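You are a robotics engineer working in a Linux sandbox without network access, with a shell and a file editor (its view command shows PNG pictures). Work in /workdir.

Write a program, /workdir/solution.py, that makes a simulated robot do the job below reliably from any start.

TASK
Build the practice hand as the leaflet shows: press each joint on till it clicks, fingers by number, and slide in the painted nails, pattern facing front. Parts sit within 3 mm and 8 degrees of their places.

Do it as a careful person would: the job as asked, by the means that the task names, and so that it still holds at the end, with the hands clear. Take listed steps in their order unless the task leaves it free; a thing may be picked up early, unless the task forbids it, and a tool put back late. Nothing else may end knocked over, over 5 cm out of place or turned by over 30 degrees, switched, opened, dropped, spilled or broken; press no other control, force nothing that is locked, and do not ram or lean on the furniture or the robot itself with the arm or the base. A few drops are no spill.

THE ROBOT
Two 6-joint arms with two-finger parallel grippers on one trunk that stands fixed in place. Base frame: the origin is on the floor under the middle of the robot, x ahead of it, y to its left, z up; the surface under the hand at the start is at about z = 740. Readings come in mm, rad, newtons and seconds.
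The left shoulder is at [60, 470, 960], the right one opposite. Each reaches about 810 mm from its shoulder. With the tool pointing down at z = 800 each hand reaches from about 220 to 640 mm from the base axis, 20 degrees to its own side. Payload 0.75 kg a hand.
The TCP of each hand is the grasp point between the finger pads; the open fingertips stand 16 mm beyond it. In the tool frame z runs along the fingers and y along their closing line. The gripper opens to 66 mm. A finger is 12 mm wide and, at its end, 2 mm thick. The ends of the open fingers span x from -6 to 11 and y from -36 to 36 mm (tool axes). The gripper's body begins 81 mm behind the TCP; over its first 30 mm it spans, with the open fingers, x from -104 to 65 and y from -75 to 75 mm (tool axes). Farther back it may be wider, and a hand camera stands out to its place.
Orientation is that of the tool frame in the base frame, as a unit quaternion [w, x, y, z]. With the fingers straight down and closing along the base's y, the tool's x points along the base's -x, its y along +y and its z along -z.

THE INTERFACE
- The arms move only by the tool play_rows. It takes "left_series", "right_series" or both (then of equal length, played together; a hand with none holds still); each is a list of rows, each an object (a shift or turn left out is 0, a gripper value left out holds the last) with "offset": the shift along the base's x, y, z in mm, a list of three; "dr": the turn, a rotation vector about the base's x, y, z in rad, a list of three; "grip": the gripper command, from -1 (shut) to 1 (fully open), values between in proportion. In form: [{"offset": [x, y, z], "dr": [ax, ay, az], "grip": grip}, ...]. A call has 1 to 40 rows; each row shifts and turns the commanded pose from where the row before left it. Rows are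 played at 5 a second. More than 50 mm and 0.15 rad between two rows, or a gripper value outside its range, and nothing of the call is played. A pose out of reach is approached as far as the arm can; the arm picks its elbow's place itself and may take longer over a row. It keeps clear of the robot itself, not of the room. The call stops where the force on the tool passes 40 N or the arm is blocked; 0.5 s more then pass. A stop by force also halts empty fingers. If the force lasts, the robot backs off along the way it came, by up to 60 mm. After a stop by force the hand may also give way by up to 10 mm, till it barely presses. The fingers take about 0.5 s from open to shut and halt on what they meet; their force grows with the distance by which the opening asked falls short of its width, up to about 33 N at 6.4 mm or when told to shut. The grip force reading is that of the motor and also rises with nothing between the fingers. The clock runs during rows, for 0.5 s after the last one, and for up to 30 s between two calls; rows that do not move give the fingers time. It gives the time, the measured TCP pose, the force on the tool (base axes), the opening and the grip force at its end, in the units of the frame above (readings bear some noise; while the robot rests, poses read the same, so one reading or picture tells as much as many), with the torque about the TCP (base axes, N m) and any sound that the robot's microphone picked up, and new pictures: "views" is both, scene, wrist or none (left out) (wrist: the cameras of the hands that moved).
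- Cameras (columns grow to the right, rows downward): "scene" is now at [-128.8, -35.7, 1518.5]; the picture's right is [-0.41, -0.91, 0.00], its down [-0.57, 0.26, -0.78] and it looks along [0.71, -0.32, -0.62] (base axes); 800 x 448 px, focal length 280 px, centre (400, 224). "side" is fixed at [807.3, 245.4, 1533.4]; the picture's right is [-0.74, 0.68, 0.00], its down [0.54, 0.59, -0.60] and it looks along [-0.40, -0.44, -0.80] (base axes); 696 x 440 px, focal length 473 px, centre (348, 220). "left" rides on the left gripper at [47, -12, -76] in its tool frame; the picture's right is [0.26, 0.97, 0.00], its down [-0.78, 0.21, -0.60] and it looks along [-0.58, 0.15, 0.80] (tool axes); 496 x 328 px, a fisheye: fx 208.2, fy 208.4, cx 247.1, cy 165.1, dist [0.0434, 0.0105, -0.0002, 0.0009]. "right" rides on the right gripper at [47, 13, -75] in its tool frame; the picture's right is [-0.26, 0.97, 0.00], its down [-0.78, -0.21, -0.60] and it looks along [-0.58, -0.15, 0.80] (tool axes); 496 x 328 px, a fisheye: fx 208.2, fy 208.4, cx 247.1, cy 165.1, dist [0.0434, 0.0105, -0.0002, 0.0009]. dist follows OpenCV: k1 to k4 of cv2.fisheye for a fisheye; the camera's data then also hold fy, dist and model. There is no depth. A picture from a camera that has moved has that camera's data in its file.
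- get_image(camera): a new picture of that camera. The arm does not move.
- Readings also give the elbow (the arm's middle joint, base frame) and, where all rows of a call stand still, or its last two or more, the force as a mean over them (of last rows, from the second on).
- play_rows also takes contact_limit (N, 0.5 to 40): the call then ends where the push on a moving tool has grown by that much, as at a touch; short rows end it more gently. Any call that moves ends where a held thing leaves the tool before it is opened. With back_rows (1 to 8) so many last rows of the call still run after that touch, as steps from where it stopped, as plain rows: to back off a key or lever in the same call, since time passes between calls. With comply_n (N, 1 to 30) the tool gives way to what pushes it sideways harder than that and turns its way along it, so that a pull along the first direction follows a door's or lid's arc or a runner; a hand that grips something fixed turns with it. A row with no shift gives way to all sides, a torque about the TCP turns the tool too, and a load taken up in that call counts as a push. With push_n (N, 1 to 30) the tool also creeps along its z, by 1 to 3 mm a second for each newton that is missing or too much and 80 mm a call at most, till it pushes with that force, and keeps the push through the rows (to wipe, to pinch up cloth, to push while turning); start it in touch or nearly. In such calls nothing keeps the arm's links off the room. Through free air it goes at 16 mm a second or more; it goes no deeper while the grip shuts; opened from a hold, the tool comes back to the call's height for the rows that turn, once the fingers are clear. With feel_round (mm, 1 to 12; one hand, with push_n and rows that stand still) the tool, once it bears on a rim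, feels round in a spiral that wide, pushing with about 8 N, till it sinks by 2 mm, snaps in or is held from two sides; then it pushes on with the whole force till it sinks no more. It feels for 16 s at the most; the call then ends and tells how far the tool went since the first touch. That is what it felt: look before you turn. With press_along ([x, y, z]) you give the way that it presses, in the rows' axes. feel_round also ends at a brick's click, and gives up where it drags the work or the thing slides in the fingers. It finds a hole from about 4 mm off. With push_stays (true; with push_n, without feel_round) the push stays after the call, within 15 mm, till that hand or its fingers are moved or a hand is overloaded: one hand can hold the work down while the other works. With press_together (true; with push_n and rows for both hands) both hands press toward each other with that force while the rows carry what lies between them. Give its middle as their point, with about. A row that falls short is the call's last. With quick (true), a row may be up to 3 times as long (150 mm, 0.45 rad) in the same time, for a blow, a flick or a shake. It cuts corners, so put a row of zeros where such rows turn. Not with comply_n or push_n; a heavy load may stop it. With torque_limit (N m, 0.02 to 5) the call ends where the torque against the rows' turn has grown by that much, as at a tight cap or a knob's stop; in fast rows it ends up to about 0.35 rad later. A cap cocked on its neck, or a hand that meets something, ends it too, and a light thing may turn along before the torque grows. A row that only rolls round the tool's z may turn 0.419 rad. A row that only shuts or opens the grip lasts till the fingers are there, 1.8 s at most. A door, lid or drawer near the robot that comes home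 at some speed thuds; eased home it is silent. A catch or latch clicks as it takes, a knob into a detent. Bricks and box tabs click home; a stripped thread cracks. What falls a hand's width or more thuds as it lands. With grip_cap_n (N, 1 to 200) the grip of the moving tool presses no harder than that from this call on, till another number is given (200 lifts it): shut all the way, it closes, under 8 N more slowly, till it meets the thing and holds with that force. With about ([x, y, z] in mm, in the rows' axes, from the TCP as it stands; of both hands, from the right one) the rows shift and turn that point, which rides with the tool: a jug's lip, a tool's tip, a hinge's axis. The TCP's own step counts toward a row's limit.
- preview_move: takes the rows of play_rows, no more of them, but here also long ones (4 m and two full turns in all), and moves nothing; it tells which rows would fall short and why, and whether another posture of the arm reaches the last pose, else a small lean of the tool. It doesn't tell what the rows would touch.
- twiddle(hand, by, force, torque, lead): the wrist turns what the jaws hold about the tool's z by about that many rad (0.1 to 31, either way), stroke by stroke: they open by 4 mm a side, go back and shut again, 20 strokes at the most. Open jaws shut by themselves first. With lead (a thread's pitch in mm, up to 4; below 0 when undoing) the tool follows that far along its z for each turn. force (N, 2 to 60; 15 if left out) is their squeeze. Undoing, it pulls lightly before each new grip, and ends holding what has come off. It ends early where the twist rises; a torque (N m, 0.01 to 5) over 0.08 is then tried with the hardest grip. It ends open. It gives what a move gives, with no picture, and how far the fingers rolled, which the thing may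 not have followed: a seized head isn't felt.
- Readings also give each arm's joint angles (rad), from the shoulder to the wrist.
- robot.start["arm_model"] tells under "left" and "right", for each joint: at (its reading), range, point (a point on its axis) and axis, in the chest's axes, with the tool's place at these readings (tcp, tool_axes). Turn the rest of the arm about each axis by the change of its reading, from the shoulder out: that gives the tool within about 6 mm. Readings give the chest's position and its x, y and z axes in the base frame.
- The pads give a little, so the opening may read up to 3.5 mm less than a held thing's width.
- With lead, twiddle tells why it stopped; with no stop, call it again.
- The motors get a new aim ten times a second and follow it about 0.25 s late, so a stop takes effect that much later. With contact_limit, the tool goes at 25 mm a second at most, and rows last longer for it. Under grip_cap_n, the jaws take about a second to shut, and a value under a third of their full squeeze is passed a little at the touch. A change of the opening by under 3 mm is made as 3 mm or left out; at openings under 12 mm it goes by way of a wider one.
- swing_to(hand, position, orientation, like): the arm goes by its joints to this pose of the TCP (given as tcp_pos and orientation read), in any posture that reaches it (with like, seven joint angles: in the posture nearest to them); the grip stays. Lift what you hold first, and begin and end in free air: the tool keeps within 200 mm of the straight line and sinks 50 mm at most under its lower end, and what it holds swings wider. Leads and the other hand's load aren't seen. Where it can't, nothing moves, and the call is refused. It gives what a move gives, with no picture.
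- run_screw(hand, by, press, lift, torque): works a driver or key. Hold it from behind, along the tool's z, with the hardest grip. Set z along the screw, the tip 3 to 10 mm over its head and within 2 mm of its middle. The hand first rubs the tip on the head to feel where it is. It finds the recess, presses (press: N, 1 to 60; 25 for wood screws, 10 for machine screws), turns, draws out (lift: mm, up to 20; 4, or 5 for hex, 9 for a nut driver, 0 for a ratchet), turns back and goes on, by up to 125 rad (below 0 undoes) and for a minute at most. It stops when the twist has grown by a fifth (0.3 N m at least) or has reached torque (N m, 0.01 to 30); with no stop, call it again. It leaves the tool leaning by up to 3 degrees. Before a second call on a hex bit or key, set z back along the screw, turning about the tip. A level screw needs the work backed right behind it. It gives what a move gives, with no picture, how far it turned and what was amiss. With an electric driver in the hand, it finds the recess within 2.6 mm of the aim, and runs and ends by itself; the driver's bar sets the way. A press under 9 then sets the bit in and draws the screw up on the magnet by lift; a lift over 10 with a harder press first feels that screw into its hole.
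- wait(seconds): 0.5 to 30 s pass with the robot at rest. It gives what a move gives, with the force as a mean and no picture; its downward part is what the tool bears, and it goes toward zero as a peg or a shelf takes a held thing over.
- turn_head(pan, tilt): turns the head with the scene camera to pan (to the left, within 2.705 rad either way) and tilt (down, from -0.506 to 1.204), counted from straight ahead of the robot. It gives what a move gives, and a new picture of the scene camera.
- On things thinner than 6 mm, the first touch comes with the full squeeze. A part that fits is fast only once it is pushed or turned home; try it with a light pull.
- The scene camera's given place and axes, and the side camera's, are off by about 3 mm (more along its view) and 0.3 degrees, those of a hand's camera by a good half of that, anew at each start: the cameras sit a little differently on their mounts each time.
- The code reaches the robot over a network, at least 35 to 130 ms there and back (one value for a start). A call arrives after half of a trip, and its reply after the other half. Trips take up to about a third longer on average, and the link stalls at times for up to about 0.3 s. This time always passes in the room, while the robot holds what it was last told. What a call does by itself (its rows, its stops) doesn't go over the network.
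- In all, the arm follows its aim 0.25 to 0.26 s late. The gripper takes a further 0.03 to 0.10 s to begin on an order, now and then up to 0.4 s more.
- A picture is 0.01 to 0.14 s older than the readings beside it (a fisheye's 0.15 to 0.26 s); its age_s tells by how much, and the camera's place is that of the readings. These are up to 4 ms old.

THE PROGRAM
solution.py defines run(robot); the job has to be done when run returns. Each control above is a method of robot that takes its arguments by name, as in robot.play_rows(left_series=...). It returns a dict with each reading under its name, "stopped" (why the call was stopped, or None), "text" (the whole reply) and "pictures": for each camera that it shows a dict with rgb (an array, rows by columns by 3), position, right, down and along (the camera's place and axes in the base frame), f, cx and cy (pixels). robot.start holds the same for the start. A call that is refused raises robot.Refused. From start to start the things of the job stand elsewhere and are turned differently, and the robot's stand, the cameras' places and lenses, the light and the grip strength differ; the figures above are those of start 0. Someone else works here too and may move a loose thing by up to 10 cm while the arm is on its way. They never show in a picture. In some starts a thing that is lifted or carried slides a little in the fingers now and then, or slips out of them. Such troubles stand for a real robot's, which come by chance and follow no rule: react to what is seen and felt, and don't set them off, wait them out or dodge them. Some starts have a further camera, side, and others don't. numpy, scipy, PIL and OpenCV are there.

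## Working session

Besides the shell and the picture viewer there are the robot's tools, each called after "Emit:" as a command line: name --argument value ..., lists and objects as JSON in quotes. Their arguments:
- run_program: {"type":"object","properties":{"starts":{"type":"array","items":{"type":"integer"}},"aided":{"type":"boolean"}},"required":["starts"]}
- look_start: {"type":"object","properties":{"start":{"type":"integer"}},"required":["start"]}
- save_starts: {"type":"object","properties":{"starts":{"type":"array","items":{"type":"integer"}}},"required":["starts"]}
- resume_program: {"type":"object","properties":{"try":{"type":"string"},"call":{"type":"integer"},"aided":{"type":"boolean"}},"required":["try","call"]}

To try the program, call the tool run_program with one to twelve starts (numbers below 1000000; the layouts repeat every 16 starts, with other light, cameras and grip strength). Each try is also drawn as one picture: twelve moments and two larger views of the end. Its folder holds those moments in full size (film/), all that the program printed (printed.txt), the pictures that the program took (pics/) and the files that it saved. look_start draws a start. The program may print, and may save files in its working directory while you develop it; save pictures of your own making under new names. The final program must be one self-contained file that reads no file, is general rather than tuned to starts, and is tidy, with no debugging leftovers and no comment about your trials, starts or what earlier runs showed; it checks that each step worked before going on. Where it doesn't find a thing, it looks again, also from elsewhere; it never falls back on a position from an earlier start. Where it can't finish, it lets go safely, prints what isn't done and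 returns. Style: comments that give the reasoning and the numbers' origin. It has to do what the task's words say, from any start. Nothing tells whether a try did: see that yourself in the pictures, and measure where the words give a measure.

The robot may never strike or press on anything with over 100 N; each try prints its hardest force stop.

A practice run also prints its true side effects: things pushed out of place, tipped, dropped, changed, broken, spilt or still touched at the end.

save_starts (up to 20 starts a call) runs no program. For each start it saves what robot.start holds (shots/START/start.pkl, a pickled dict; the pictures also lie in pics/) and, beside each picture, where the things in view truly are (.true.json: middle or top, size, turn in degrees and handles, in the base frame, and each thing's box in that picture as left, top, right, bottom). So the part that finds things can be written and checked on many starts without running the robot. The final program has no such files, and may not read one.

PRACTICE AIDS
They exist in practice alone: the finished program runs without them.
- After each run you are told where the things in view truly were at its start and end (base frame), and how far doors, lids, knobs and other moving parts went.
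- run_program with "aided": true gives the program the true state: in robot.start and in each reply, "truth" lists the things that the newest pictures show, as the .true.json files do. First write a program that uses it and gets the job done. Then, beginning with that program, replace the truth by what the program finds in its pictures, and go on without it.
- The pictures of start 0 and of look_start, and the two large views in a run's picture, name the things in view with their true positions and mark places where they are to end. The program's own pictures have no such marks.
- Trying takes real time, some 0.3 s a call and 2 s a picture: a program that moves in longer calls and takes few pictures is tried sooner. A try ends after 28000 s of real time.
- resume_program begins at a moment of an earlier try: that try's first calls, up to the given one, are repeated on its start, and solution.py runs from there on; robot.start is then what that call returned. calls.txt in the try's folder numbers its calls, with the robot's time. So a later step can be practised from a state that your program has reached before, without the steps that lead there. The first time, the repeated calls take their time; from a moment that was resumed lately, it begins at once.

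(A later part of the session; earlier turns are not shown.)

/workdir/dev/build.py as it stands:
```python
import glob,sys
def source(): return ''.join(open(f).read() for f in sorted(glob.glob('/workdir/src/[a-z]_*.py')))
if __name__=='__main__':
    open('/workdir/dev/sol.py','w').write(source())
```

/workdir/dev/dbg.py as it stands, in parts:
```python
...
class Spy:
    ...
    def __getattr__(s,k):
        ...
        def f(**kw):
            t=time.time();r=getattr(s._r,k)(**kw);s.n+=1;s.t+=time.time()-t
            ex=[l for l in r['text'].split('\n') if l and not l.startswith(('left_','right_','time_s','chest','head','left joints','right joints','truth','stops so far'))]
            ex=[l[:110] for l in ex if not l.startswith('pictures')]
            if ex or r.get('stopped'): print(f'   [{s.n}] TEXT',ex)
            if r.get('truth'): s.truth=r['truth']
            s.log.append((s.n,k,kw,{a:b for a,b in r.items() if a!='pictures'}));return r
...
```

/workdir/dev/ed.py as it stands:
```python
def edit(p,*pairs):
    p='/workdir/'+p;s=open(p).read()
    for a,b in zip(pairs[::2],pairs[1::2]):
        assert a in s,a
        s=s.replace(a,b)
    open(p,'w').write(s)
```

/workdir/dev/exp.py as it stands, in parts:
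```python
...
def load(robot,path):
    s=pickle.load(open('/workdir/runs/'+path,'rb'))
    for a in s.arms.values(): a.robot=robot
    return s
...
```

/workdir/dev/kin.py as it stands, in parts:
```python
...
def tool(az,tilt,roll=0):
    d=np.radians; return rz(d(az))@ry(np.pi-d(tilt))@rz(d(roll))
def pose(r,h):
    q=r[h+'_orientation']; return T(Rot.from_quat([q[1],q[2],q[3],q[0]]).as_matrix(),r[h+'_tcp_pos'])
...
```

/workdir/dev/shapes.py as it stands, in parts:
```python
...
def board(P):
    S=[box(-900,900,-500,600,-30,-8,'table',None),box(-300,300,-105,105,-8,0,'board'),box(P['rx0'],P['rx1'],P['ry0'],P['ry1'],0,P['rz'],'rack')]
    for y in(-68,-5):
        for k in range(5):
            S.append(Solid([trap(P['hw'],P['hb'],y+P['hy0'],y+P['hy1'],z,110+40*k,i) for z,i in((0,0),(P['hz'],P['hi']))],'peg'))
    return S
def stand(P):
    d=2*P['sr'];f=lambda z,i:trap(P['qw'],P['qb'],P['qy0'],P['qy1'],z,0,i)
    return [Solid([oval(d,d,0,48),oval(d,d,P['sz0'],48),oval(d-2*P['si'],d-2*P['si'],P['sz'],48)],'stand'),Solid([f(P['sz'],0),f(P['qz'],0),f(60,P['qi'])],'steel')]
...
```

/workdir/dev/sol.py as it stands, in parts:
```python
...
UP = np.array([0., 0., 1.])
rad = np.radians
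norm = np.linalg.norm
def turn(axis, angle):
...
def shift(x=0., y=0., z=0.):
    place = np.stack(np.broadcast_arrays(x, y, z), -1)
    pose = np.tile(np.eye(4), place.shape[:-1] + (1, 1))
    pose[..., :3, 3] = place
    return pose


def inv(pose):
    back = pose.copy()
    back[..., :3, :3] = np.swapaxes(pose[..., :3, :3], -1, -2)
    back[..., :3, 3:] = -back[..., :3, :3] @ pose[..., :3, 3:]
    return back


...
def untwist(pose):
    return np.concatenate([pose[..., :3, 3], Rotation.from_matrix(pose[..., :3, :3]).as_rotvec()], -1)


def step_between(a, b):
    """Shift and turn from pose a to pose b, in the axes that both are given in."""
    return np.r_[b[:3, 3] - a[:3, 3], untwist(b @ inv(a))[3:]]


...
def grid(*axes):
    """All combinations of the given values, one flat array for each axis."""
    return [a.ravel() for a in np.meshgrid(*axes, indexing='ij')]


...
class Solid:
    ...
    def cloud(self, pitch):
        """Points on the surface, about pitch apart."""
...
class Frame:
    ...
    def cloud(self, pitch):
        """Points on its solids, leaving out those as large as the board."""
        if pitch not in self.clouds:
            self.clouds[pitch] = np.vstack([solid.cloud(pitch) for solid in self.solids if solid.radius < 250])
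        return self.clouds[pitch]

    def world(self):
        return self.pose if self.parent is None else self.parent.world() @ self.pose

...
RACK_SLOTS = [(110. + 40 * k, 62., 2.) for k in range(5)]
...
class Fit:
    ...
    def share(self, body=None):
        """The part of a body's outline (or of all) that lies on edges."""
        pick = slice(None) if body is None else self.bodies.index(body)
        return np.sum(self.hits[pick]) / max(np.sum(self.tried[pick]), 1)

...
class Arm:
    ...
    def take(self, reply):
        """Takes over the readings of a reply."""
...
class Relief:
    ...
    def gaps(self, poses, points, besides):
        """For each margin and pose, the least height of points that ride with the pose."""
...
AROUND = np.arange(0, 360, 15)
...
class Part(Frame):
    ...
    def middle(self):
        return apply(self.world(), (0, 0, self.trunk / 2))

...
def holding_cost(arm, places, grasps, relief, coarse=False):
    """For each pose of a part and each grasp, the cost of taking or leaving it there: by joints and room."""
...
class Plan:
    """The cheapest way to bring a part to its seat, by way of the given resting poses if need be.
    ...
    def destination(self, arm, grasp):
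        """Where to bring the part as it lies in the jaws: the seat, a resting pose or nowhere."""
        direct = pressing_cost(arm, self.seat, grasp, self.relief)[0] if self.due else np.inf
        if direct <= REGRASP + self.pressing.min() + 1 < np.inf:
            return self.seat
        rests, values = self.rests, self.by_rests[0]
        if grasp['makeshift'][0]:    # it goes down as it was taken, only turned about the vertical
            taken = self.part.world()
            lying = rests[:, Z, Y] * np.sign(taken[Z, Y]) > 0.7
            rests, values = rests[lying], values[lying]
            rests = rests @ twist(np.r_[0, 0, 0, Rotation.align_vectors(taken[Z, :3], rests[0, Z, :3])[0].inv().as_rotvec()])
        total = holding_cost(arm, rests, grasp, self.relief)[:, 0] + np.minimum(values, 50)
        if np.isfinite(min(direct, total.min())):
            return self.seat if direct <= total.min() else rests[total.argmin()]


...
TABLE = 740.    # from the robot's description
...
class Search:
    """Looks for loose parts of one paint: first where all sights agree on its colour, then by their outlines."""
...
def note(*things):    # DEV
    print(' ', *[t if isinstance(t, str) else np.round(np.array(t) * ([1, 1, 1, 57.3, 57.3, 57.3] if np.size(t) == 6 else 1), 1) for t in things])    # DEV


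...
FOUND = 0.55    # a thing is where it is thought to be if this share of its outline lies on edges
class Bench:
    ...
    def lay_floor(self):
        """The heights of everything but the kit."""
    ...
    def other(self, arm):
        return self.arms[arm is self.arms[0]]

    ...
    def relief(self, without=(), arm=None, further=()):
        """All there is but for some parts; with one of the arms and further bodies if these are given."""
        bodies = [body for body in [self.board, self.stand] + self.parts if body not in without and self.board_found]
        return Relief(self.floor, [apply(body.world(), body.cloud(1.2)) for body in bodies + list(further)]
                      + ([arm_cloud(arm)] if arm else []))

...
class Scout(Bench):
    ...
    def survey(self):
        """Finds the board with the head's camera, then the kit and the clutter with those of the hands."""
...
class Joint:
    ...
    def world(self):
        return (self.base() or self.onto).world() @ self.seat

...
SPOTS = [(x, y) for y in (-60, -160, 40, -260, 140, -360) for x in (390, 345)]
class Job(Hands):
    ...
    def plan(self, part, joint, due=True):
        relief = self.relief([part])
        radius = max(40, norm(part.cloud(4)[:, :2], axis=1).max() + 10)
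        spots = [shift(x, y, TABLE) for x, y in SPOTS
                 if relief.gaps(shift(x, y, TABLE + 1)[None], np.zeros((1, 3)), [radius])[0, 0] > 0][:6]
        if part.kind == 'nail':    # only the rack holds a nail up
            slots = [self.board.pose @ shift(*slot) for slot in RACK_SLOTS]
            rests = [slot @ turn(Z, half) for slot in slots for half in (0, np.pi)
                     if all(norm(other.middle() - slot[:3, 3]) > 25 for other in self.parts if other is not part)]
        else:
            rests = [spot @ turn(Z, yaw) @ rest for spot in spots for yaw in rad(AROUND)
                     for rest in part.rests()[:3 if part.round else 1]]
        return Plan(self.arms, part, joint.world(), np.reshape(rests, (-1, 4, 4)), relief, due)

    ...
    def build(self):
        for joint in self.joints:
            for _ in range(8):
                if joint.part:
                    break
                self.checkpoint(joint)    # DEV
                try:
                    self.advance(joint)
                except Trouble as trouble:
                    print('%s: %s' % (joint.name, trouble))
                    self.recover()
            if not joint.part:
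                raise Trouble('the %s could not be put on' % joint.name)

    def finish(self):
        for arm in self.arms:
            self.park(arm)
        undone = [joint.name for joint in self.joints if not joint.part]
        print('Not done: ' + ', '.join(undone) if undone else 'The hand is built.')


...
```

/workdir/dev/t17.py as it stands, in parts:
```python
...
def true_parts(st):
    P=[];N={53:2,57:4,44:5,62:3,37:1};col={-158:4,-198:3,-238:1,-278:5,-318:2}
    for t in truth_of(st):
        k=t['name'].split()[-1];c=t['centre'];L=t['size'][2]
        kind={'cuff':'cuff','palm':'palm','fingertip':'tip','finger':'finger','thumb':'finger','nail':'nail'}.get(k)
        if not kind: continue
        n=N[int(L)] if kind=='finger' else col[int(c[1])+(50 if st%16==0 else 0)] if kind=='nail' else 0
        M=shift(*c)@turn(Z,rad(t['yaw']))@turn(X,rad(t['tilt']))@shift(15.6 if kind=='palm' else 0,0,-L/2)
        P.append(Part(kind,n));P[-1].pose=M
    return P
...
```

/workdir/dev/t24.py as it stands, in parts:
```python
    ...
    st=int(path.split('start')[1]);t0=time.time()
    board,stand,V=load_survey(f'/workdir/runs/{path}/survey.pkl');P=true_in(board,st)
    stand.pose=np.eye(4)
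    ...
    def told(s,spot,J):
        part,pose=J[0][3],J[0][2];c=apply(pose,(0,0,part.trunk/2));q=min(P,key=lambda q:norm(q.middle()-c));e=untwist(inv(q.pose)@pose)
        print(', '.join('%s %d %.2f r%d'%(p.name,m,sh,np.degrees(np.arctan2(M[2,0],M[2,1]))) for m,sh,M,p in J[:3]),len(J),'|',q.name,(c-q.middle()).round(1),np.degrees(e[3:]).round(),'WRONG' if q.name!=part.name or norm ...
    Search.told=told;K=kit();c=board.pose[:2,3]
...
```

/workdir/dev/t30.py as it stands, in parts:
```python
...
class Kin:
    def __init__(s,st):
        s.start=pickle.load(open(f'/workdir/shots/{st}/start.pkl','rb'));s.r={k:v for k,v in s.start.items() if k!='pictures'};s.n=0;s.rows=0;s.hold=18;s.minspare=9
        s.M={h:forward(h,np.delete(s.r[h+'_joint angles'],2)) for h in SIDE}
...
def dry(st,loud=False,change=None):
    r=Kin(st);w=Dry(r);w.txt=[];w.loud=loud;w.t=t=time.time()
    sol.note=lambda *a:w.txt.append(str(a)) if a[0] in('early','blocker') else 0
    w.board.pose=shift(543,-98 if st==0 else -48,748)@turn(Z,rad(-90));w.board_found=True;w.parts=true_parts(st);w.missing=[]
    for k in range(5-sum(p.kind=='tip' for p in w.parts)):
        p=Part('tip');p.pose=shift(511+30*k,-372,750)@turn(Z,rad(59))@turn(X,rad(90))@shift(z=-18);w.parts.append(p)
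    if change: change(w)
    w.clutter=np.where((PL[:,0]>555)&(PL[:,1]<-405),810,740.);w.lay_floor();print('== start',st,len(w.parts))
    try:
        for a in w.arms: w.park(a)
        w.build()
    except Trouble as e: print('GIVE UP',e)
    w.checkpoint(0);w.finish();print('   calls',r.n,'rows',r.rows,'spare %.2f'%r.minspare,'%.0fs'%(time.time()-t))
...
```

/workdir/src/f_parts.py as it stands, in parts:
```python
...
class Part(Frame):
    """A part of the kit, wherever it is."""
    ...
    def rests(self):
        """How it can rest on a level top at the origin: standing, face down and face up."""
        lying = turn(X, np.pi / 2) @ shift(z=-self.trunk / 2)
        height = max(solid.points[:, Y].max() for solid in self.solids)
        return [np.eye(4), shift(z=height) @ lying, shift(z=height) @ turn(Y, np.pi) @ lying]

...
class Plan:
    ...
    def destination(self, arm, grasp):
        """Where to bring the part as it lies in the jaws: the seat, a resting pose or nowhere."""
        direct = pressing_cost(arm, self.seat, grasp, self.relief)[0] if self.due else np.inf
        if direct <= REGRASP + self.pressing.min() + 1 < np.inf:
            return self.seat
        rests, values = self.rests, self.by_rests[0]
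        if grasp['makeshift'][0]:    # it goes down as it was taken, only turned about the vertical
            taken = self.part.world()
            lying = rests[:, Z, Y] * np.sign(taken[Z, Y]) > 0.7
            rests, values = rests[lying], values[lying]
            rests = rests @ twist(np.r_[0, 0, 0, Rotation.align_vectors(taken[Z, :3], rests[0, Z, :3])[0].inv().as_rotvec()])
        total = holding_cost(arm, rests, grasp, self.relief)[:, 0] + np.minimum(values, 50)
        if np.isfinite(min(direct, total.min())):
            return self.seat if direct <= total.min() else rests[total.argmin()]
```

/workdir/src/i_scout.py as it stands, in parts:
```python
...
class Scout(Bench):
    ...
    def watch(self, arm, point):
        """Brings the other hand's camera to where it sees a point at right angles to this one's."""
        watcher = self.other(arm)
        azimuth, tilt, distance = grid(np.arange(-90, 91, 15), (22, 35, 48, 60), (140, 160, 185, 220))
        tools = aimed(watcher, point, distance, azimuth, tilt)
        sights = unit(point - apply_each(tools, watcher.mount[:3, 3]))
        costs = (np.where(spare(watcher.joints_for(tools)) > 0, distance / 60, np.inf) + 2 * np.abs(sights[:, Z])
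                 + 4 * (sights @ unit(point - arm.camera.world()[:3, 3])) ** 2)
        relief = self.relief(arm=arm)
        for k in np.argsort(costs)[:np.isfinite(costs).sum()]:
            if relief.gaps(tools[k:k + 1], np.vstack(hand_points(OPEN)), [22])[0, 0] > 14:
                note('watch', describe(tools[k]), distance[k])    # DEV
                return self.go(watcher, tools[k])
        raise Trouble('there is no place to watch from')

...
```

```bash
cd /workdir && (OMP_NUM_THREADS=1 python dev/t30.py 0 1 2 3 5 6 7 > v/d1.txt 2>&1 & OMP_NUM_THREADS=1 python dev/t30.py 8 9 10 11 12 13 14 15 > v/d2.txt 2>&1; wait); cat v/d1.txt v/d2.txt | grep -v "^The hand" | cut -c1-230
```

```text
== start 0 15
Traceback (most recent call last):
  File "/workdir/dev/t30.py", line 53, in <module>
    for a in sys.argv[1:]: dry(abs(int(a)),a[0]=='+')
                           ~~~^^^^^^^^^^^^^^^^^^^^^^^
  File "/workdir/dev/t30.py", line 49, in dry
    w.build()
    ~~~~~~~^^
  File "/workdir/dev/sol.py", line 2075, in build
    self.advance(joint)
    ~~~~~~~~~~~~^^^^^^^
  File "/workdir/dev/sol.py", line 2058, in advance
    self.carry(part, joint)
    ~~~~~~~~~~^^^^^^^^^^^^^
  File "/workdir/dev/sol.py", line 2007, in carry
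    self.pick(part, plan)
    ~~~~~~~~~^^^^^^^^^^^^
  File "/workdir/dev/t30.py", line 32, in pick
    c,arm,g=plan.first_grasp();s.robot.hold=g['width'][0];s.look_for=lambda *a:0
            ~~~~~~~~~~~~~~~~^^
  File "/workdir/dev/sol.py", line 1199, in first_grasp
    total = np.minimum(total, taking + self.by_rests[1])
                                       ^^^^^^^^^^^^^
  File "/workdir/dev/sol.py", line 1190, in by_rests
    onward = (resting + values[:, None]).min(1)
ValueError: zero-size array to reduction operation minimum which has no identity
== start 8 17
   | finger 1@454,-365 6.0 r az-139 t1 | finger 1@390,-60 2.5 l az-90 t38H | finger 1@390,40 0.0 l az15 t30 > az-60 t30 7s
   | tip@510,-371 5.0 r az149 t15H | tip@390,-60 2.5 r az90 t45 | tip@345,40 0.0 l az-135 t30 > az-60 t30 6s
   | tip@559,-161 6.8 r az81 t16s* | tip@390,-59 2.7 r az89 t46 | tip@390,-60 0.2 r az-29 t37 > az60 t37 7s
   | tip@580,-201 7.1 r az0 t10H* | tip@390,-59 2.7 r az89 t46 | tip@390,-60 0.2 r az0 t37 > az90 t37 6s
   | tip@688,-198 8.1 r az20 t30* | tip@390,-60 3.1 r az-15 t39H | tip@390,-60 0.6 r az0 t45 > az89 t45 6s
   calls 494 rows 3972 spare 0.01 48s
== start 9 17
   | tip@559,-176 5.1 r az99 t29 | tip@345,-60 2.5 r az135 t45 | tip@390,-60 0.0 r az-15 t30 > az75 t30 6s
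   | tip@510,-371 7.4 r az-76 t0* | tip@390,-60 2.7 l az-90 t38H | tip@345,-60 0.2 r az135 t37 > az60 t37 6s
   | tip@503,-387 5.2 r az164 t15H | tip@390,-60 2.7 r az90 t45 | tip@390,-60 0.2 r az0 t37 > az90 t37 5s
   | tip@582,41 7.5 l az-61 t50* | tip@344,-59 3.1 r az90 t46 | tip@390,-60 0.6 r az0 t45 > az90 t45 6s
   calls 480 rows 3941 spare 0.00 39s
== start 10 17
   | tip@510,-371 5.0 r az149 t15H | tip@390,-60 2.5 r az90 t45 | tip@345,40 0.0 l az-135 t30 > az-59 t30 6s
   | tip@523,87 5.2 l az-54 t29H | tip@345,-60 2.5 r az90 t53 | tip@390,-60 0.0 r az0 t30 > az75 t30 6s
   | tip@521,-239 6.5 r az91 t40* | tip@389,-60 2.7 l az-90 t39H | tip@345,-60 0.2 r az135 t37 > az60 t37 7s
   | tip@574,-212 7.0 r az-30 t16s* | tip@389,-59 2.7 r az90 t46 | tip@390,-60 0.2 r az0 t37 > az90 t37 6s
   | tip@703,-342 8.3 r az-18 t30* | tip@390,-159 3.1 r az74 t46 | tip@390,-60 0.6 r az0 t45 > az90 t45 6s
   calls 509 rows 4168 spare -0.05 47s
== start 11 16
   | finger 1@428,-294 7.4 r az-31 t12s* | finger 1@390,-60 2.5 l az-89 t31H | finger 1@345,40 0.0 l az15 t30 > az-60 t30 7s
   | tip@561,-256 5.0 r az123 t1 | tip@390,-60 2.5 r az90 t45 | tip@345,40 0.0 l az-135 t30 > az-59 t30 6s
   | tip@558,-173 6.1 r az130 t14H | tip@390,-60 2.5 l az-90 t38H | tip@345,-60 0.0 r az149 t30 > az74 t30 7s
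   | tip@711,-267 6.2 r az27 t29 | tip@345,-60 2.7 r az135 t45 | tip@390,-60 0.2 r az-29 t37 > az60 t37 6s
   | tip@599,-378 7.1 r az-68 t20H* | tip@390,-60 2.7 r az-15 t38H | tip@390,-60 0.2 r az0 t37 > az90 t37 7s
   | tip@565,48 7.1 l az-72 t40H* | tip@389,-59 3.1 r az120 t46 | tip@390,-60 0.6 r az0 t45 > az89 t45 7s
nail 2: the nail 2 was not found
nail 2: the nail 2 was not found
nail 2: the nail 2 was not found
nail 2: the nail 2 was not found
nail 2: the nail 2 was not found
nail 2: the nail 2 was not found
nail 2: the nail 2 was not found
nail 2: the nail 2 was not found
GIVE UP the nail 2 could not be put on
Not done: nail 2, nail 4, nail 3
   calls 467 rows 3803 spare 0.01 51s
== start 12 17
   | finger 1@470,-292 6.6 r az-5 t0* | finger 1@389,-60 2.5 l az-90 t31H | finger 1@345,40 0.0 l az15 t30 > az-60 t30 8s
   | tip@510,-371 5.0 r az149 t15H | tip@390,-60 2.5 r az90 t45 | tip@390,-60 0.0 r az-15 t30 > az75 t30 6s
   | tip@615,-347 6.9 r az-23 t10* | tip@389,-60 2.7 l az-90 t39H | tip@345,-60 0.2 r az135 t37 > az60 t37 7s
   | tip@636,-182 8.0 r az-5 t20H* | tip@390,-59 3.1 r az89 t46 | tip@390,-60 0.6 r az0 t45 > az90 t45 6s
   calls 485 rows 3951 spare 0.00 47s
== start 13 16
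   | tip@582,43 7.2 l az-76 t50* | tip@389,39 2.7 l az-120 t46 | tip@345,-60 0.2 r az135 t37 > az60 t37 6s
   | tip@578,-192 7.4 r az13 t10* | tip@389,-59 2.7 r az90 t46 | tip@390,-60 0.2 r az0 t37 > az90 t37 6s
   | tip@736,-287 8.1 r az13 t40* | tip@389,-59 3.1 r az105 t46 | tip@390,-60 0.6 r az0 t45 > az90 t45 6s
nail 2: the nail 2 was not found
nail 2: the nail 2 was not found
nail 2: the nail 2 was not found
nail 2: the nail 2 was not found
nail 2: the nail 2 was not found
nail 2: the nail 2 was not found
nail 2: the nail 2 was not found
nail 2: the nail 2 was not found
GIVE UP the nail 2 could not be put on
Not done: nail 2, nail 4, nail 3
   calls 412 rows 3219 spare 0.01 39s
== start 14 17
   | finger 1@389,-260 5.0 r az-168 t16H | finger 1@390,-60 2.5 r az90 t45 | finger 1@345,40 0.0 l az-135 t30 > az-59 t30 7s
   | finger 2@487,-141 5.3 r az108 t29H | finger 2@345,-60 2.5 r az135 t45 | finger 2@345,-60 0.0 r az-45 t30 > az45 t30 9s
   | tip@510,-371 5.0 r az149 t15H | tip@390,-60 2.5 r az90 t45 | tip@345,40 0.0 l az-135 t30 > az-60 t30 6s
   | tip@576,-200 7.0 r az0 t10H* | tip@390,-59 2.5 r az89 t46 | tip@390,-60 0.0 r az-15 t30 > az75 t30 6s
   | tip@541,-135 8.2 r az50 t30H* | tip@390,-60 2.7 r az-14 t39H | tip@390,-60 0.2 r az-29 t37 > az60 t37 6s
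   | tip@579,-130 7.3 r az50 t30* | tip@389,-59 2.7 r az120 t46 | tip@390,-60 0.2 r az0 t37 > az90 t37 5s
   | tip@667,-162 8.9 r az26 t30* | tip@390,-60 3.1 r az-15 t39H | tip@390,-60 0.6 r az0 t45 > az90 t45 5s
   calls 545 rows 4450 spare 0.00 57s
== start 15 17
   | finger 1@418,-280 6.0 r az-65 t14 | finger 1@390,-60 2.5 l az-90 t38H | finger 1@390,40 0.0 l az15 t30 > az-60 t30 6s
   | tip@510,-371 5.0 r az149 t15H | tip@390,-60 2.5 r az90 t45 | tip@390,-60 0.0 r az-15 t30 > az75 t30 5s
   | tip@511,-199 5.2 r az108 t1 | tip@390,-60 2.7 r az90 t45 | tip@390,-60 0.2 r az-29 t37 > az60 t37 5s
   | tip@726,-334 8.1 r az-15 t30* | tip@389,-59 3.1 r az119 t46 | tip@390,-60 0.6 r az0 t45 > az90 t45 5s
   calls 495 rows 4005 spare 0.01 39s
```

```bash
cd /workdir && python - <<'E'
import sys;sys.path.insert(0,'dev')
from ed import edit
edit('src/f_parts.py','''onward = (resting + values[:, None]).min(1)''','''onward = (resting + values[:, None]).min(1, initial=np.inf)''',
'''        if np.isfinite(min(direct, total.min())):
            return self.seat if direct <= total.min() else rests[total.argmin()]''','''        least = total.min(initial=np.inf)
        if np.isfinite(min(direct, least)):
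            return self.seat if direct <= least else rests[total.argmin()]''')
edit('dev/t30.py','''    if change:''','''    for n,c in zip((4,3,1,5,2),RACK_SLOTS):
        if not any(p.name=='nail %d'%n for p in w.parts): p=Part('nail',n);p.pose=w.board.pose@shift(*c);w.parts.append(p)
    if change:''')
E
python dev/build.py;(OMP_NUM_THREADS=1 python dev/t30.py 0 1 2 3 > v/d1.txt 2>&1 & OMP_NUM_THREADS=1 python dev/t30.py 5 6 7 > v/d2.txt 2>&1; wait); cat v/d1.txt v/d2.txt | grep -v "^The hand" | cut -c1-330 | grep -v "^   | [a-z]* *[0-9]*@[-0-9,]* [5-7]\.[0-9] [^|]*|[^|]*|[^|]*$" | uniq
```

```text
== start 0 17
palm: no grasp reaches the palm
GIVE UP the palm could not be put on
Not done: palm, finger 1, finger 2, finger 3, finger 4, finger 5, tip 1, tip 5, tip 2, tip 4, tip 3, nail 1, nail 5, nail 2, nail 4, nail 3
   calls 53 rows 361 spare 0.01 6s
== start 1 17
   calls 494 rows 4008 spare -0.00 42s
== start 2 17
   calls 450 rows 3669 spare 0.01 32s
== start 3 17
   calls 492 rows 4052 spare 0.00 45s
== start 5 17
   | tip@633,-222 9.2 r az9 t10* | tip@389,-59 3.1 r az90 t46 | tip@390,-60 0.6 r az0 t45 > az90 t45 6s
   calls 480 rows 3886 spare 0.01 39s
== start 6 17
tip 3: there is no place for the tip
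   | tip@629,-180 14.8 r az54 t16s* 3s
tip 3: there is no place for the tip
GIVE UP the tip 3 could not be put on
Not done: tip 3, nail 1, nail 5, nail 2, nail 4, nail 3
   calls 375 rows 3019 spare 0.01 50s
== start 7 17
   | tip@637,-193 8.5 r az44 t20* | tip@390,-60 3.1 r az-14 t39H | tip@390,-60 0.6 r az0 t45 > az90 t45 5s
   calls 466 rows 3761 spare 0.01 33s
```

```bash
cd /workdir && python - <<'E'
import sys;sys.path.insert(0,'dev')
from ed import edit
edit('src/f_parts.py','''        total = holding_cost(arm, rests, grasp, self.relief)[:, 0] + np.minimum(values, 50)''','''        total = holding_cost(arm, shift(z=2) @ rests, grasp, self.relief)[:, 0] + np.minimum(values, 50)''')
edit('src/k_job.py','''        radius = max(40, norm(part.cloud(4)[:, :2], axis=1).max() + 10)
        spots = [shift(x, y, TABLE) for x, y in SPOTS
                 if relief.gaps(shift(x, y, TABLE + 1)[None], np.zeros((1, 3)), [radius])[0, 0] > 0][:6]
''','','''            rests = [slot @ turn(Z, half) for slot in slots for half in (0, np.pi)
                     if all(norm(other.middle() - slot[:3, 3]) > 25 for other in self.parts if other is not part)]
        else:
            rests = [spot @ turn(Z, yaw) @ rest for spot in spots for yaw in rad(AROUND)
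                     for rest in part.rests()[:3 if part.round else 1]]
        return Plan(self.arms, part, joint.world(), np.reshape(rests, (-1, 4, 4)), relief, due)''','''            rests = np.reshape([slot @ turn(Z, half) for slot in slots for half in (0, np.pi) if all(
                norm(other.middle() - slot[:3, 3]) > 25 for other in self.parts if other is not part)], (-1, 4, 4))
        else:
            spots = shift(*np.transpose(SPOTS), TABLE)
            spots = spots[relief.gaps(spots, UP[None], [40])[0] > 0][:6]
            rests = np.reshape([spot @ turn(Z, yaw) @ rest for spot in spots for yaw in rad(AROUND)
                                for rest in part.rests()[:3 if part.round else 1]], (-1, 4, 4))
            rests = rests[relief.gaps(rests, part.cloud(8), [15])[0] > -2]
        return Plan(self.arms, part, joint.world(), rests, relief, due)''')
E
python dev/build.py;(OMP_NUM_THREADS=1 python dev/t30.py +0 > v/d1.txt 2>&1 & OMP_NUM_THREADS=1 python dev/t30.py 6 > v/d2.txt 2>&1; wait); cat v/d1.txt v/d2.txt | grep -v "^The hand" | cut -c1-330 | uniq
cat > dev/rig.py <<'E'
from dbg import *
import sol,traceback
KIND={'cuff':'cuff','palm':'palm','fingertip':'tip','finger':'finger','thumb':'finger','nail':'nail'}
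def fmt(t):
    if isinstance(t,str): return t
    return str(np.round(np.array(t,float)*([1,1,1,57.3,57.3,57.3] if np.size(t)==6 else 1),1))
def log(*things):
    with open('notes.txt','a') as f: f.write('[%d] '%R[0].n+' '.join(fmt(t) for t in things if not (isinstance(t,str) and not t))+'\n')
R=[None];sol.note=log
class Quiet(Spy):
    def __getattr__(s,k):
        if k.startswith('__'): raise AttributeError(k)
        def f(**kw):
            r=getattr(s._r,k)(**kw);s.n+=1
            ex=[l[:170] for l in r['text'].split('\n') if l and not l.startswith(('left_','right_','time_s','chest','head','left joints','right joints','truth','stops so far','pictures','taken'))]
            if ex or r.get('stopped'): log('TEXT',str(ex),str(r.get('stopped'))[:40])
            if r.get('truth'): s.truth=r['truth']
            with open('calls.pkl','ab') as g: pickle.dump((s.n,k,kw,{a:b for a,b in r.items() if a not in('pictures','text')}),g)
            return r
        return f
def bname(s,b): return getattr(b,'name','board' if b is s.board else 'stand' if b is s.stand else 'jaw%d'%(1 if b.solids[0].middle[1]>0 else -1))
class Rig(Job):
    def view(s,arm):
        v=super().view(arm);v.file='pics/%03d_%s.png'%(s.robot.n,arm.hand);return v
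    def trace(s,tag,V,fitted):
        with open('trace.pkl','ab') as f:
            pickle.dump((s.robot.n,tag,[(getattr(v,'file',None),v.frame.world(),[(bname(s,b),b.world(),b in fitted) for b in v.bodies]) for v in V]),f)
    def seen(s,arm,view,fit,before):
        V=view if isinstance(view,list) else [view];s.trace('look',V,fit.bodies)
        log('   look',arm.hand[0],' '.join('%s %d/%d'%(bname(s,b).replace(' ','')[:7],h,t) for b,h,t in zip(fit.bodies,fit.hits,fit.tried) if t>5),step_between(before,arm.tool.pose),'stand',untwist(s.stand.pose)[[0,1,5]]*[1,1,57.3])
    def located(s,views,part,fits,fit,before):
        s.trace('locate',views,[part])
        log('   locate',part.name,'%d/%d'%(fit.hits.sum(),fit.tried.sum()),'' if fit.share()>=FOUND else 'FAILED',untwist(inv(before)@part.pose),str([int(f[0]) for f in fits]) if fits[1:] else '')
    def checkpoint(s,joint):
        r=s.robot;s.call=r.n;log('=====',joint.name,'t=%d'%s.arms[0].reply['time_s'])
        bodies=s.parts+s.missing;G=[p.grasps for p in bodies];f=s.floor
        for a in s.arms+[s]: a.robot=None
        for p in bodies: p.grasps=None;p.clouds={}
        s.floor=None;s.board.clouds={};s.stand.clouds={}
        pickle.dump(s,open('s%04d.pkl'%r.n,'wb'));s.floor=f
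        for a in s.arms+[s]: a.robot=r
        for p,g in zip(bodies,G): p.grasps=g
def told(s,spot,J): log('   spot',spot,', '.join('%s %d %.2f'%(p.name,m,sh) for m,sh,M,p in J[:3]))
Search.told=told
def load_state(path):
    s=pickle.load(open('/workdir/runs/'+path,'rb'))
    for p in s.parts+s.missing:
        q=Part(p.kind,p.number);p.grasps,p.shapes,p.solids,p.length=q.grasps,q.shapes,q.solids,q.length
        for k,v in vars(q).items(): vars(p).setdefault(k,v)
    s.lay_floor();return s
def resume(robot,path):
    robot=R[0]=Quiet(robot);s=load_state(path);robot.n=s.call
    for a in s.arms+[s]: a.robot=robot
    for a in s.arms: a.take(robot.start)
    return s
def go(robot,path=None,until=None,most=4):
    t=time.time()
    if path: job=resume(robot,path)
    else: R[0]=Quiet(robot);job=Rig(R[0])
    class Done(Exception): pass
    cp=Rig.checkpoint;count={}
    def checkpoint(s,j):
        cp(s,j);count[j.name]=count.get(j.name,0)+1
        if j.name==until or count[j.name]>most: raise Done
    Rig.checkpoint=checkpoint
    try:
        if not path: job.survey()
        job.build();job.finish()
    except Done: print('stopped early')
    except Exception: print(traceback.format_exc()[-900:])
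    print('calls',R[0].n,'real %d s'%(time.time()-t),'cpu %d'%time.process_time())
E
cat > solution.py <<'E'
import sys; sys.path.insert(0,'/workdir/dev')
from rig import go
def run(robot): go(robot,most=3)
E
python - <<'E'
import sys;sys.path.insert(0,'/workdir/dev')
from ed import edit
edit('src/k_job.py','''                    print('%s: %s' % (joint.name, trouble))
''','''                    print('%s: %s' % (joint.name, trouble))
                    note('TROUBLE', str(trouble))    # DEV
''')
E
python dev/build.py
```

```text
== start 0 17
   | cuff@501,26 2.5 l az-61 t30 | cuff@345,40 0.0 r az120 t30 > az90 t30 1s
   | palm@588,72 2.9 l az0 t52 | palm@390,-60 0.0 r az0 t30 > az89 t30 1s
   | finger 1@467,-430 5.3 r az-134 t1 | finger 1@390,-60 2.8 l az-90 t38H | finger 1@390,40 0.3 l az14 t45 > az-74 t45 6s
   | finger 2@475,-208 0.4 r az90 t37 > az89 t37 1s
   | finger 3@475,-368 0.0 r az74 t30 > az75 t30 1s
   | finger 4@475,-248 0.2 r az90 t30 > az90 t30 1s
   | finger 5@475,-288 0.0 r az74 t30 > az75 t30 1s
tip 1: there is no place to watch from
   | tip@538,-288 1.7 r az-14 t52 1s
tip 1: there is no place to watch from
GIVE UP the tip 1 could not be put on
Not done: tip 1, tip 5, tip 2, tip 4, tip 3, nail 1, nail 5, nail 2, nail 4, nail 3
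   calls 232 rows 1736 spare 0.01 16s
== start 6 17
   | tip@510,-371 5.0 r az149 t15H | tip@390,-60 2.5 r az90 t45 | tip@345,40 0.0 l az-135 t30 > az-60 t30 5s
   | tip@458,-47 5.0 r az6 t14H | tip@390,-60 2.5 l az-90 t38H | tip@345,-60 0.0 r az149 t30 > az75 t30 5s
   | tip@518,-130 5.2 r az89 t29H | tip@345,-60 2.7 r az135 t45 | tip@390,-60 0.2 r az-29 t37 > az60 t37 5s
   | tip@636,-271 7.0 r az-21 t20* | tip@389,-59 2.7 r az90 t46 | tip@390,-60 0.2 r az0 t37 > az90 t37 5s
   | tip@629,-180 14.8 r az54 t16s* | tip@390,-59 3.1 r az89 t46 | tip@390,-60 0.6 r az0 t45 > az90 t45 5s
   calls 494 rows 4040 spare 0.01 38s
```

```bash
cd /workdir && python - <<'E'
import sys;sys.path.insert(0,'/workdir/dev')
from ed import edit
edit('src/i_scout.py','grid(np.arange(-90, 91, 15), (22, 35, 48, 60), (140, 160, 185, 220))','grid(np.arange(-90, 91, 15), (10, 22, 35, 48, 60, 72), (140, 160, 185, 220, 260, 300))')
edit('dev/t30.py',"in('early','blocker') else 0","in('early','blocker') or loud and a[0]=='watch' else 0")
E
python dev/build.py; python dev/t30.py +0 | cut -c1-250
```

```text
== start 0 17
   | cuff@501,26 2.5 l az-61 t30 | cuff@345,40 0.0 r az120 t30 ('watch', 'az-29 t72', np.int64(220)) > az90 t30 1s
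   | palm@588,72 2.9 l az0 t52 | palm@390,-60 0.0 r az0 t30 ('watch', 'az-29 t72', np.int64(220)) > az89 t30 1s
   | finger 1@467,-430 5.3 r az-134 t1 | finger 1@390,-60 2.8 l az-90 t38H | finger 1@390,40 0.3 l az14 t45 ('watch', 'az14 t72', np.int64(220)) > az-75 t45 6s
   | finger 2@475,-208 0.4 r az90 t37 ('watch', 'az-29 t72', np.int64(185)) > az90 t37 1s
   | finger 3@475,-368 0.0 r az74 t30 ('watch', 'az-29 t72', np.int64(220)) > az74 t30 1s
   | finger 4@475,-248 0.2 r az90 t30 ('watch', 'az-14 t72', np.int64(220)) > az90 t30 1s
   | finger 5@475,-288 0.0 r az74 t30 ('watch', 'az-29 t72', np.int64(220)) > az75 t30 1s
   | tip@538,-288 1.7 r az-14 t52 ('watch', 'az-90 t72', np.int64(220)) > az-15 t52 1s
   | tip@548,-343 2.8 r az-85 t30H | tip@390,-60 0.0 r az-15 t30 ('watch', 'az-29 t72', np.int64(220)) > az75 t30 3s
   | tip@524,-183 5.0 r az69 t29H | tip@345,-60 2.5 r az135 t45 | tip@390,-60 0.0 r az-15 t30 ('watch', 'az-59 t72', np.int64(185)) > az75 t30 6s
   | tip@662,-341 6.0 r az18 t19 | tip@345,-60 2.5 r az-44 t30H | tip@345,40 0.0 r az14 t30 ('watch', 'az-14 t72', np.int64(220)) > az89 t30 6s
   | tip@525,-238 6.6 r az33 t0* | tip@390,-59 2.9 r az90 t46 | tip@390,-60 0.4 r az0 t37 ('watch', 'az-29 t72', np.int64(185)) > az90 t37 6s
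   | nail 1@605,-288 2.8 r az0 t52 ('watch', 'az-90 t72', np.int64(220)) > az0 t52 0s
   | nail 5@605,-328 0.0 r az90 t30 ('watch', 'az-14 t72', np.int64(220)) > az89 t30 0s
   | nail 2@605,-368 3.8 r az90 t15 | nail 2@605,-328 1.3 r az90 t37 ('watch', 'az-29 t72', np.int64(185)) > az89 t37 0s
   | nail 4@605,-208 0.2 r az90 t37 ('watch', 'az-29 t72', np.int64(185)) > az90 t37 0s
   | nail 3@605,-248 0.2 r az90 t37 ('watch', 'az-29 t72', np.int64(185)) > az90 t37 0s
The hand is built.
   calls 492 rows 3966 spare -0.00 36s
```

Emit:
run_program --starts '[4,3]' --aided true

```text
start 4: the program ran to its end; ended at 600 s after 257 calls; force stops 1, the hardest at 42 N; side effects: none; picture: runs/037_start4/film.png
truly, at the start (base frame, mm): wrist cuff middle [499.0, 63.0, 759.0], turned 16.0 degrees; painted nail middle [605.0, -238.0, 769.0], turned -90.0 degrees; painted nail middle [605.0, -318.0, 769.0], turned -90.0 degrees; painted nail middle [605.0, -198.0, 769.0], turned -90.0 degrees; painted nail middle [605.0, -158.0, 769.0], turned -90.0 degrees; painted nail middle [605.0, -278.0, 769.0], turned -90.0 degrees; practice palm middle [588.0, 138.0, 795.0], turned -90.0 degrees; practice thumb middle [377.0, -273.0, 748.0], turned -173.0 degrees; practice fingertip middle [538.0, -158.0, 766.0], turned -90.0 degrees; practice finger middle [475.0, -158.0, 774.0], turned -90.0 degrees; practice fingertip middle [573.0, -209.0, 757.0], turned -146.0 degrees; practice finger middle [457.0, -321.0, 756.0], turned -19.0 degrees; practice fingertip middle [538.0, -238.0, 766.0], turned -90.0 degrees; practice finger middle [475.0, -198.0, 776.0], turned -90.0 degrees; practice fingertip middle [678.0, -248.0, 749.0], turned 14.0 degrees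; practice finger middle [475.0, -238.0, 770.0], turned -90.0 degrees
truly, at the end (base frame, mm): wrist cuff middle [543.0, -48.0, 777.0], turned -89.0 degrees; practice palm middle [588.0, 137.0, 795.0], turned -90.0 degrees; practice thumb middle [377.0, -273.0, 748.0], turned -173.0 degrees; practice fingertip middle [538.0, -158.0, 766.0], turned -90.0 degrees; practice finger middle [475.0, -158.0, 774.0], turned -90.0 degrees; practice fingertip middle [573.0, -209.0, 757.0], turned -146.0 degrees; practice finger middle [457.0, -321.0, 756.0], turned -19.0 degrees; practice fingertip middle [538.0, -238.0, 766.0], turned -90.0 degrees; practice finger middle [475.0, -198.0, 776.0], turned -90.0 degrees; practice fingertip middle [678.0, -248.0, 749.0], turned 14.0 degrees; practice finger middle [475.0, -238.0, 770.0], turned -90.0 degrees; practice fingertip middle [511.0, -362.0, 750.0], turned 59.0 degrees; practice leaflet middle [775.0, 13.0, 873.0], turned -89.0 degrees; practice stand middle [543.0, -48.0, 778.0], turned -90.0 degrees; practice work board middle [543.0, -48.0, 753.0], turned -90.0 degrees; pink t-shirt middle [662.0, 385.0, 775.0], its own corners (two of the hem, then the upper outer ends) [[686.0, 325.0, 741.0], [639.0, 376.0, 741.0], [672.0, 493.0, 741.0], [701.0, 410.0, 741.0]], the middle of its top edge [684.0, 401.0, 817.0], 17% lying open
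palm: the left hand was stopped: stopped in row 7 (left hand): the force on the tool passed its limit at 42 N (the readings are from after the stop); the commanded pose is now the measured one
Traceback (most recent call last):
  File "/workdir/dev/rig.py", line 68, in go
    job.build();job.finish()
    ~~~~~~~~~^^
  File "/workdir/dev/sol.py", line 2076, in build
    self.advance(joint)
    ~~~~~~~~~~~~^^^^^^^
  File "/workdir/dev/sol.py", line 2051, in advance
    self.search()
    ~~~~~~~~~~~^^
  File "/workdir/dev/sol.py", line 1724, in search
    sights += self.circle(part.last_seen)
              ~~~~~~~~~~~^^^^^^^^^^^^^^^^
  File "/workdir/dev/sol.py", line 1700, in circle
    second = arms[norm(point - shoulder(arms[1].hand)) < 720]
             ~~~~^^^^^^^^^^^^^^^^^^^^^^^^^^^^^^^^^^^^^^^^^^^^
TypeError: list indices must be integers or slices, not numpy.bool

calls 257 real 526 s cpu 48

start 3: the program ran to its end; ended at 687 s after 301 calls; force stops 1, the hardest at 45 N; side effects: none; picture: runs/037_start3/film.png
truly, at the start (base frame, mm): wrist cuff middle [488.0, 122.0, 759.0], turned -90.0 degrees; painted nail middle [605.0, -238.0, 769.0], turned -90.0 degrees; painted nail middle [605.0, -318.0, 769.0], turned -90.0 degrees; painted nail middle [605.0, -198.0, 769.0], turned -90.0 degrees; painted nail middle [605.0, -158.0, 769.0], turned -90.0 degrees; painted nail middle [605.0, -278.0, 769.0], turned -90.0 degrees; practice palm middle [588.0, 138.0, 795.0], turned -90.0 degrees; practice thumb middle [470.0, -382.0, 748.0], turned -41.0 degrees; practice fingertip middle [498.0, 69.0, 757.0], turned 136.0 degrees; practice finger middle [475.0, -158.0, 774.0], turned -90.0 degrees; practice fingertip middle [521.0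, -152.0, 757.0], turned 119.0 degrees; practice finger middle [475.0, -318.0, 779.0], turned -90.0 degrees; practice fingertip middle [573.0, -160.0, 757.0], turned 34.0 degrees; practice finger middle [475.0, -198.0, 776.0], turned -90.0 degrees; practice fingertip middle [681.0, -308.0, 749.0], turned -135.0 degrees; practice finger middle [475.0, -238.0, 770.0], turned -90.0 degrees
truly, at the end (base frame, mm): wrist cuff middle [543.0, -48.0, 777.0], turned -91.0 degrees; painted nail middle [605.0, -238.0, 769.0], turned -90.0 degrees; painted nail middle [605.0, -318.0, 769.0], turned -90.0 degrees; painted nail middle [605.0, -198.0, 769.0], turned -90.0 degrees; painted nail middle [605.0, -158.0, 769.0], turned -90.0 degrees; painted nail middle [605.0, -278.0, 769.0], turned -90.0 degrees; practice palm middle [594.0, 139.0, 797.0], turned -90.0 degrees; practice thumb middle [470.0, -382.0, 748.0], turned -41.0 degrees; practice fingertip middle [498.0, 69.0, 757.0], turned 136.0 degrees; practice finger middle [475.0, -158.0, 774.0], turned -90.0 degrees; practice fingertip middle [521.0, -152.0, 757.0], turned 119.0 degrees; practice finger middle [475.0, -318.0, 779.0], turned -90.0 degrees; practice fingertip middle [573.0, -160.0, 757.0], turned 34.0 degrees; practice finger middle [475.0, -198.0, 776.0], turned -90.0 degrees; practice fingertip middle [681.0, -308.0, 749.0], turned -135.0 degrees; practice finger middle [475.0, -238.0, 770.0], turned -90.0 degrees
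cuff: the cuff did not go home
palm: the left hand was stopped: stopped in row 7 (left hand): the force on the tool passed its limit at 45 N (the readings are from after the stop); the commanded pose is now the measured one
Traceback (most recent call last):
  File "/workdir/dev/rig.py", line 68, in go
    job.build();job.finish()
    ~~~~~~~~~^^
  File "/workdir/dev/sol.py", line 2076, in build
    self.advance(joint)
    ~~~~~~~~~~~~^^^^^^^
  File "/workdir/dev/sol.py", line 2051, in advance
    self.search()
    ~~~~~~~~~~~^^
  File "/workdir/dev/sol.py", line 1724, in search
    sights += self.circle(part.last_seen)
              ~~~~~~~~~~~^^^^^^^^^^^^^^^^
  File "/workdir/dev/sol.py", line 1700, in circle
    second = arms[norm(point - shoulder(arms[1].hand)) < 720]
             ~~~~^^^^^^^^^^^^^^^^^^^^^^^^^^^^^^^^^^^^^^^^^^^^
TypeError: list indices must be integers or slices, not numpy.bool

calls 301 real 645 s cpu 47
```

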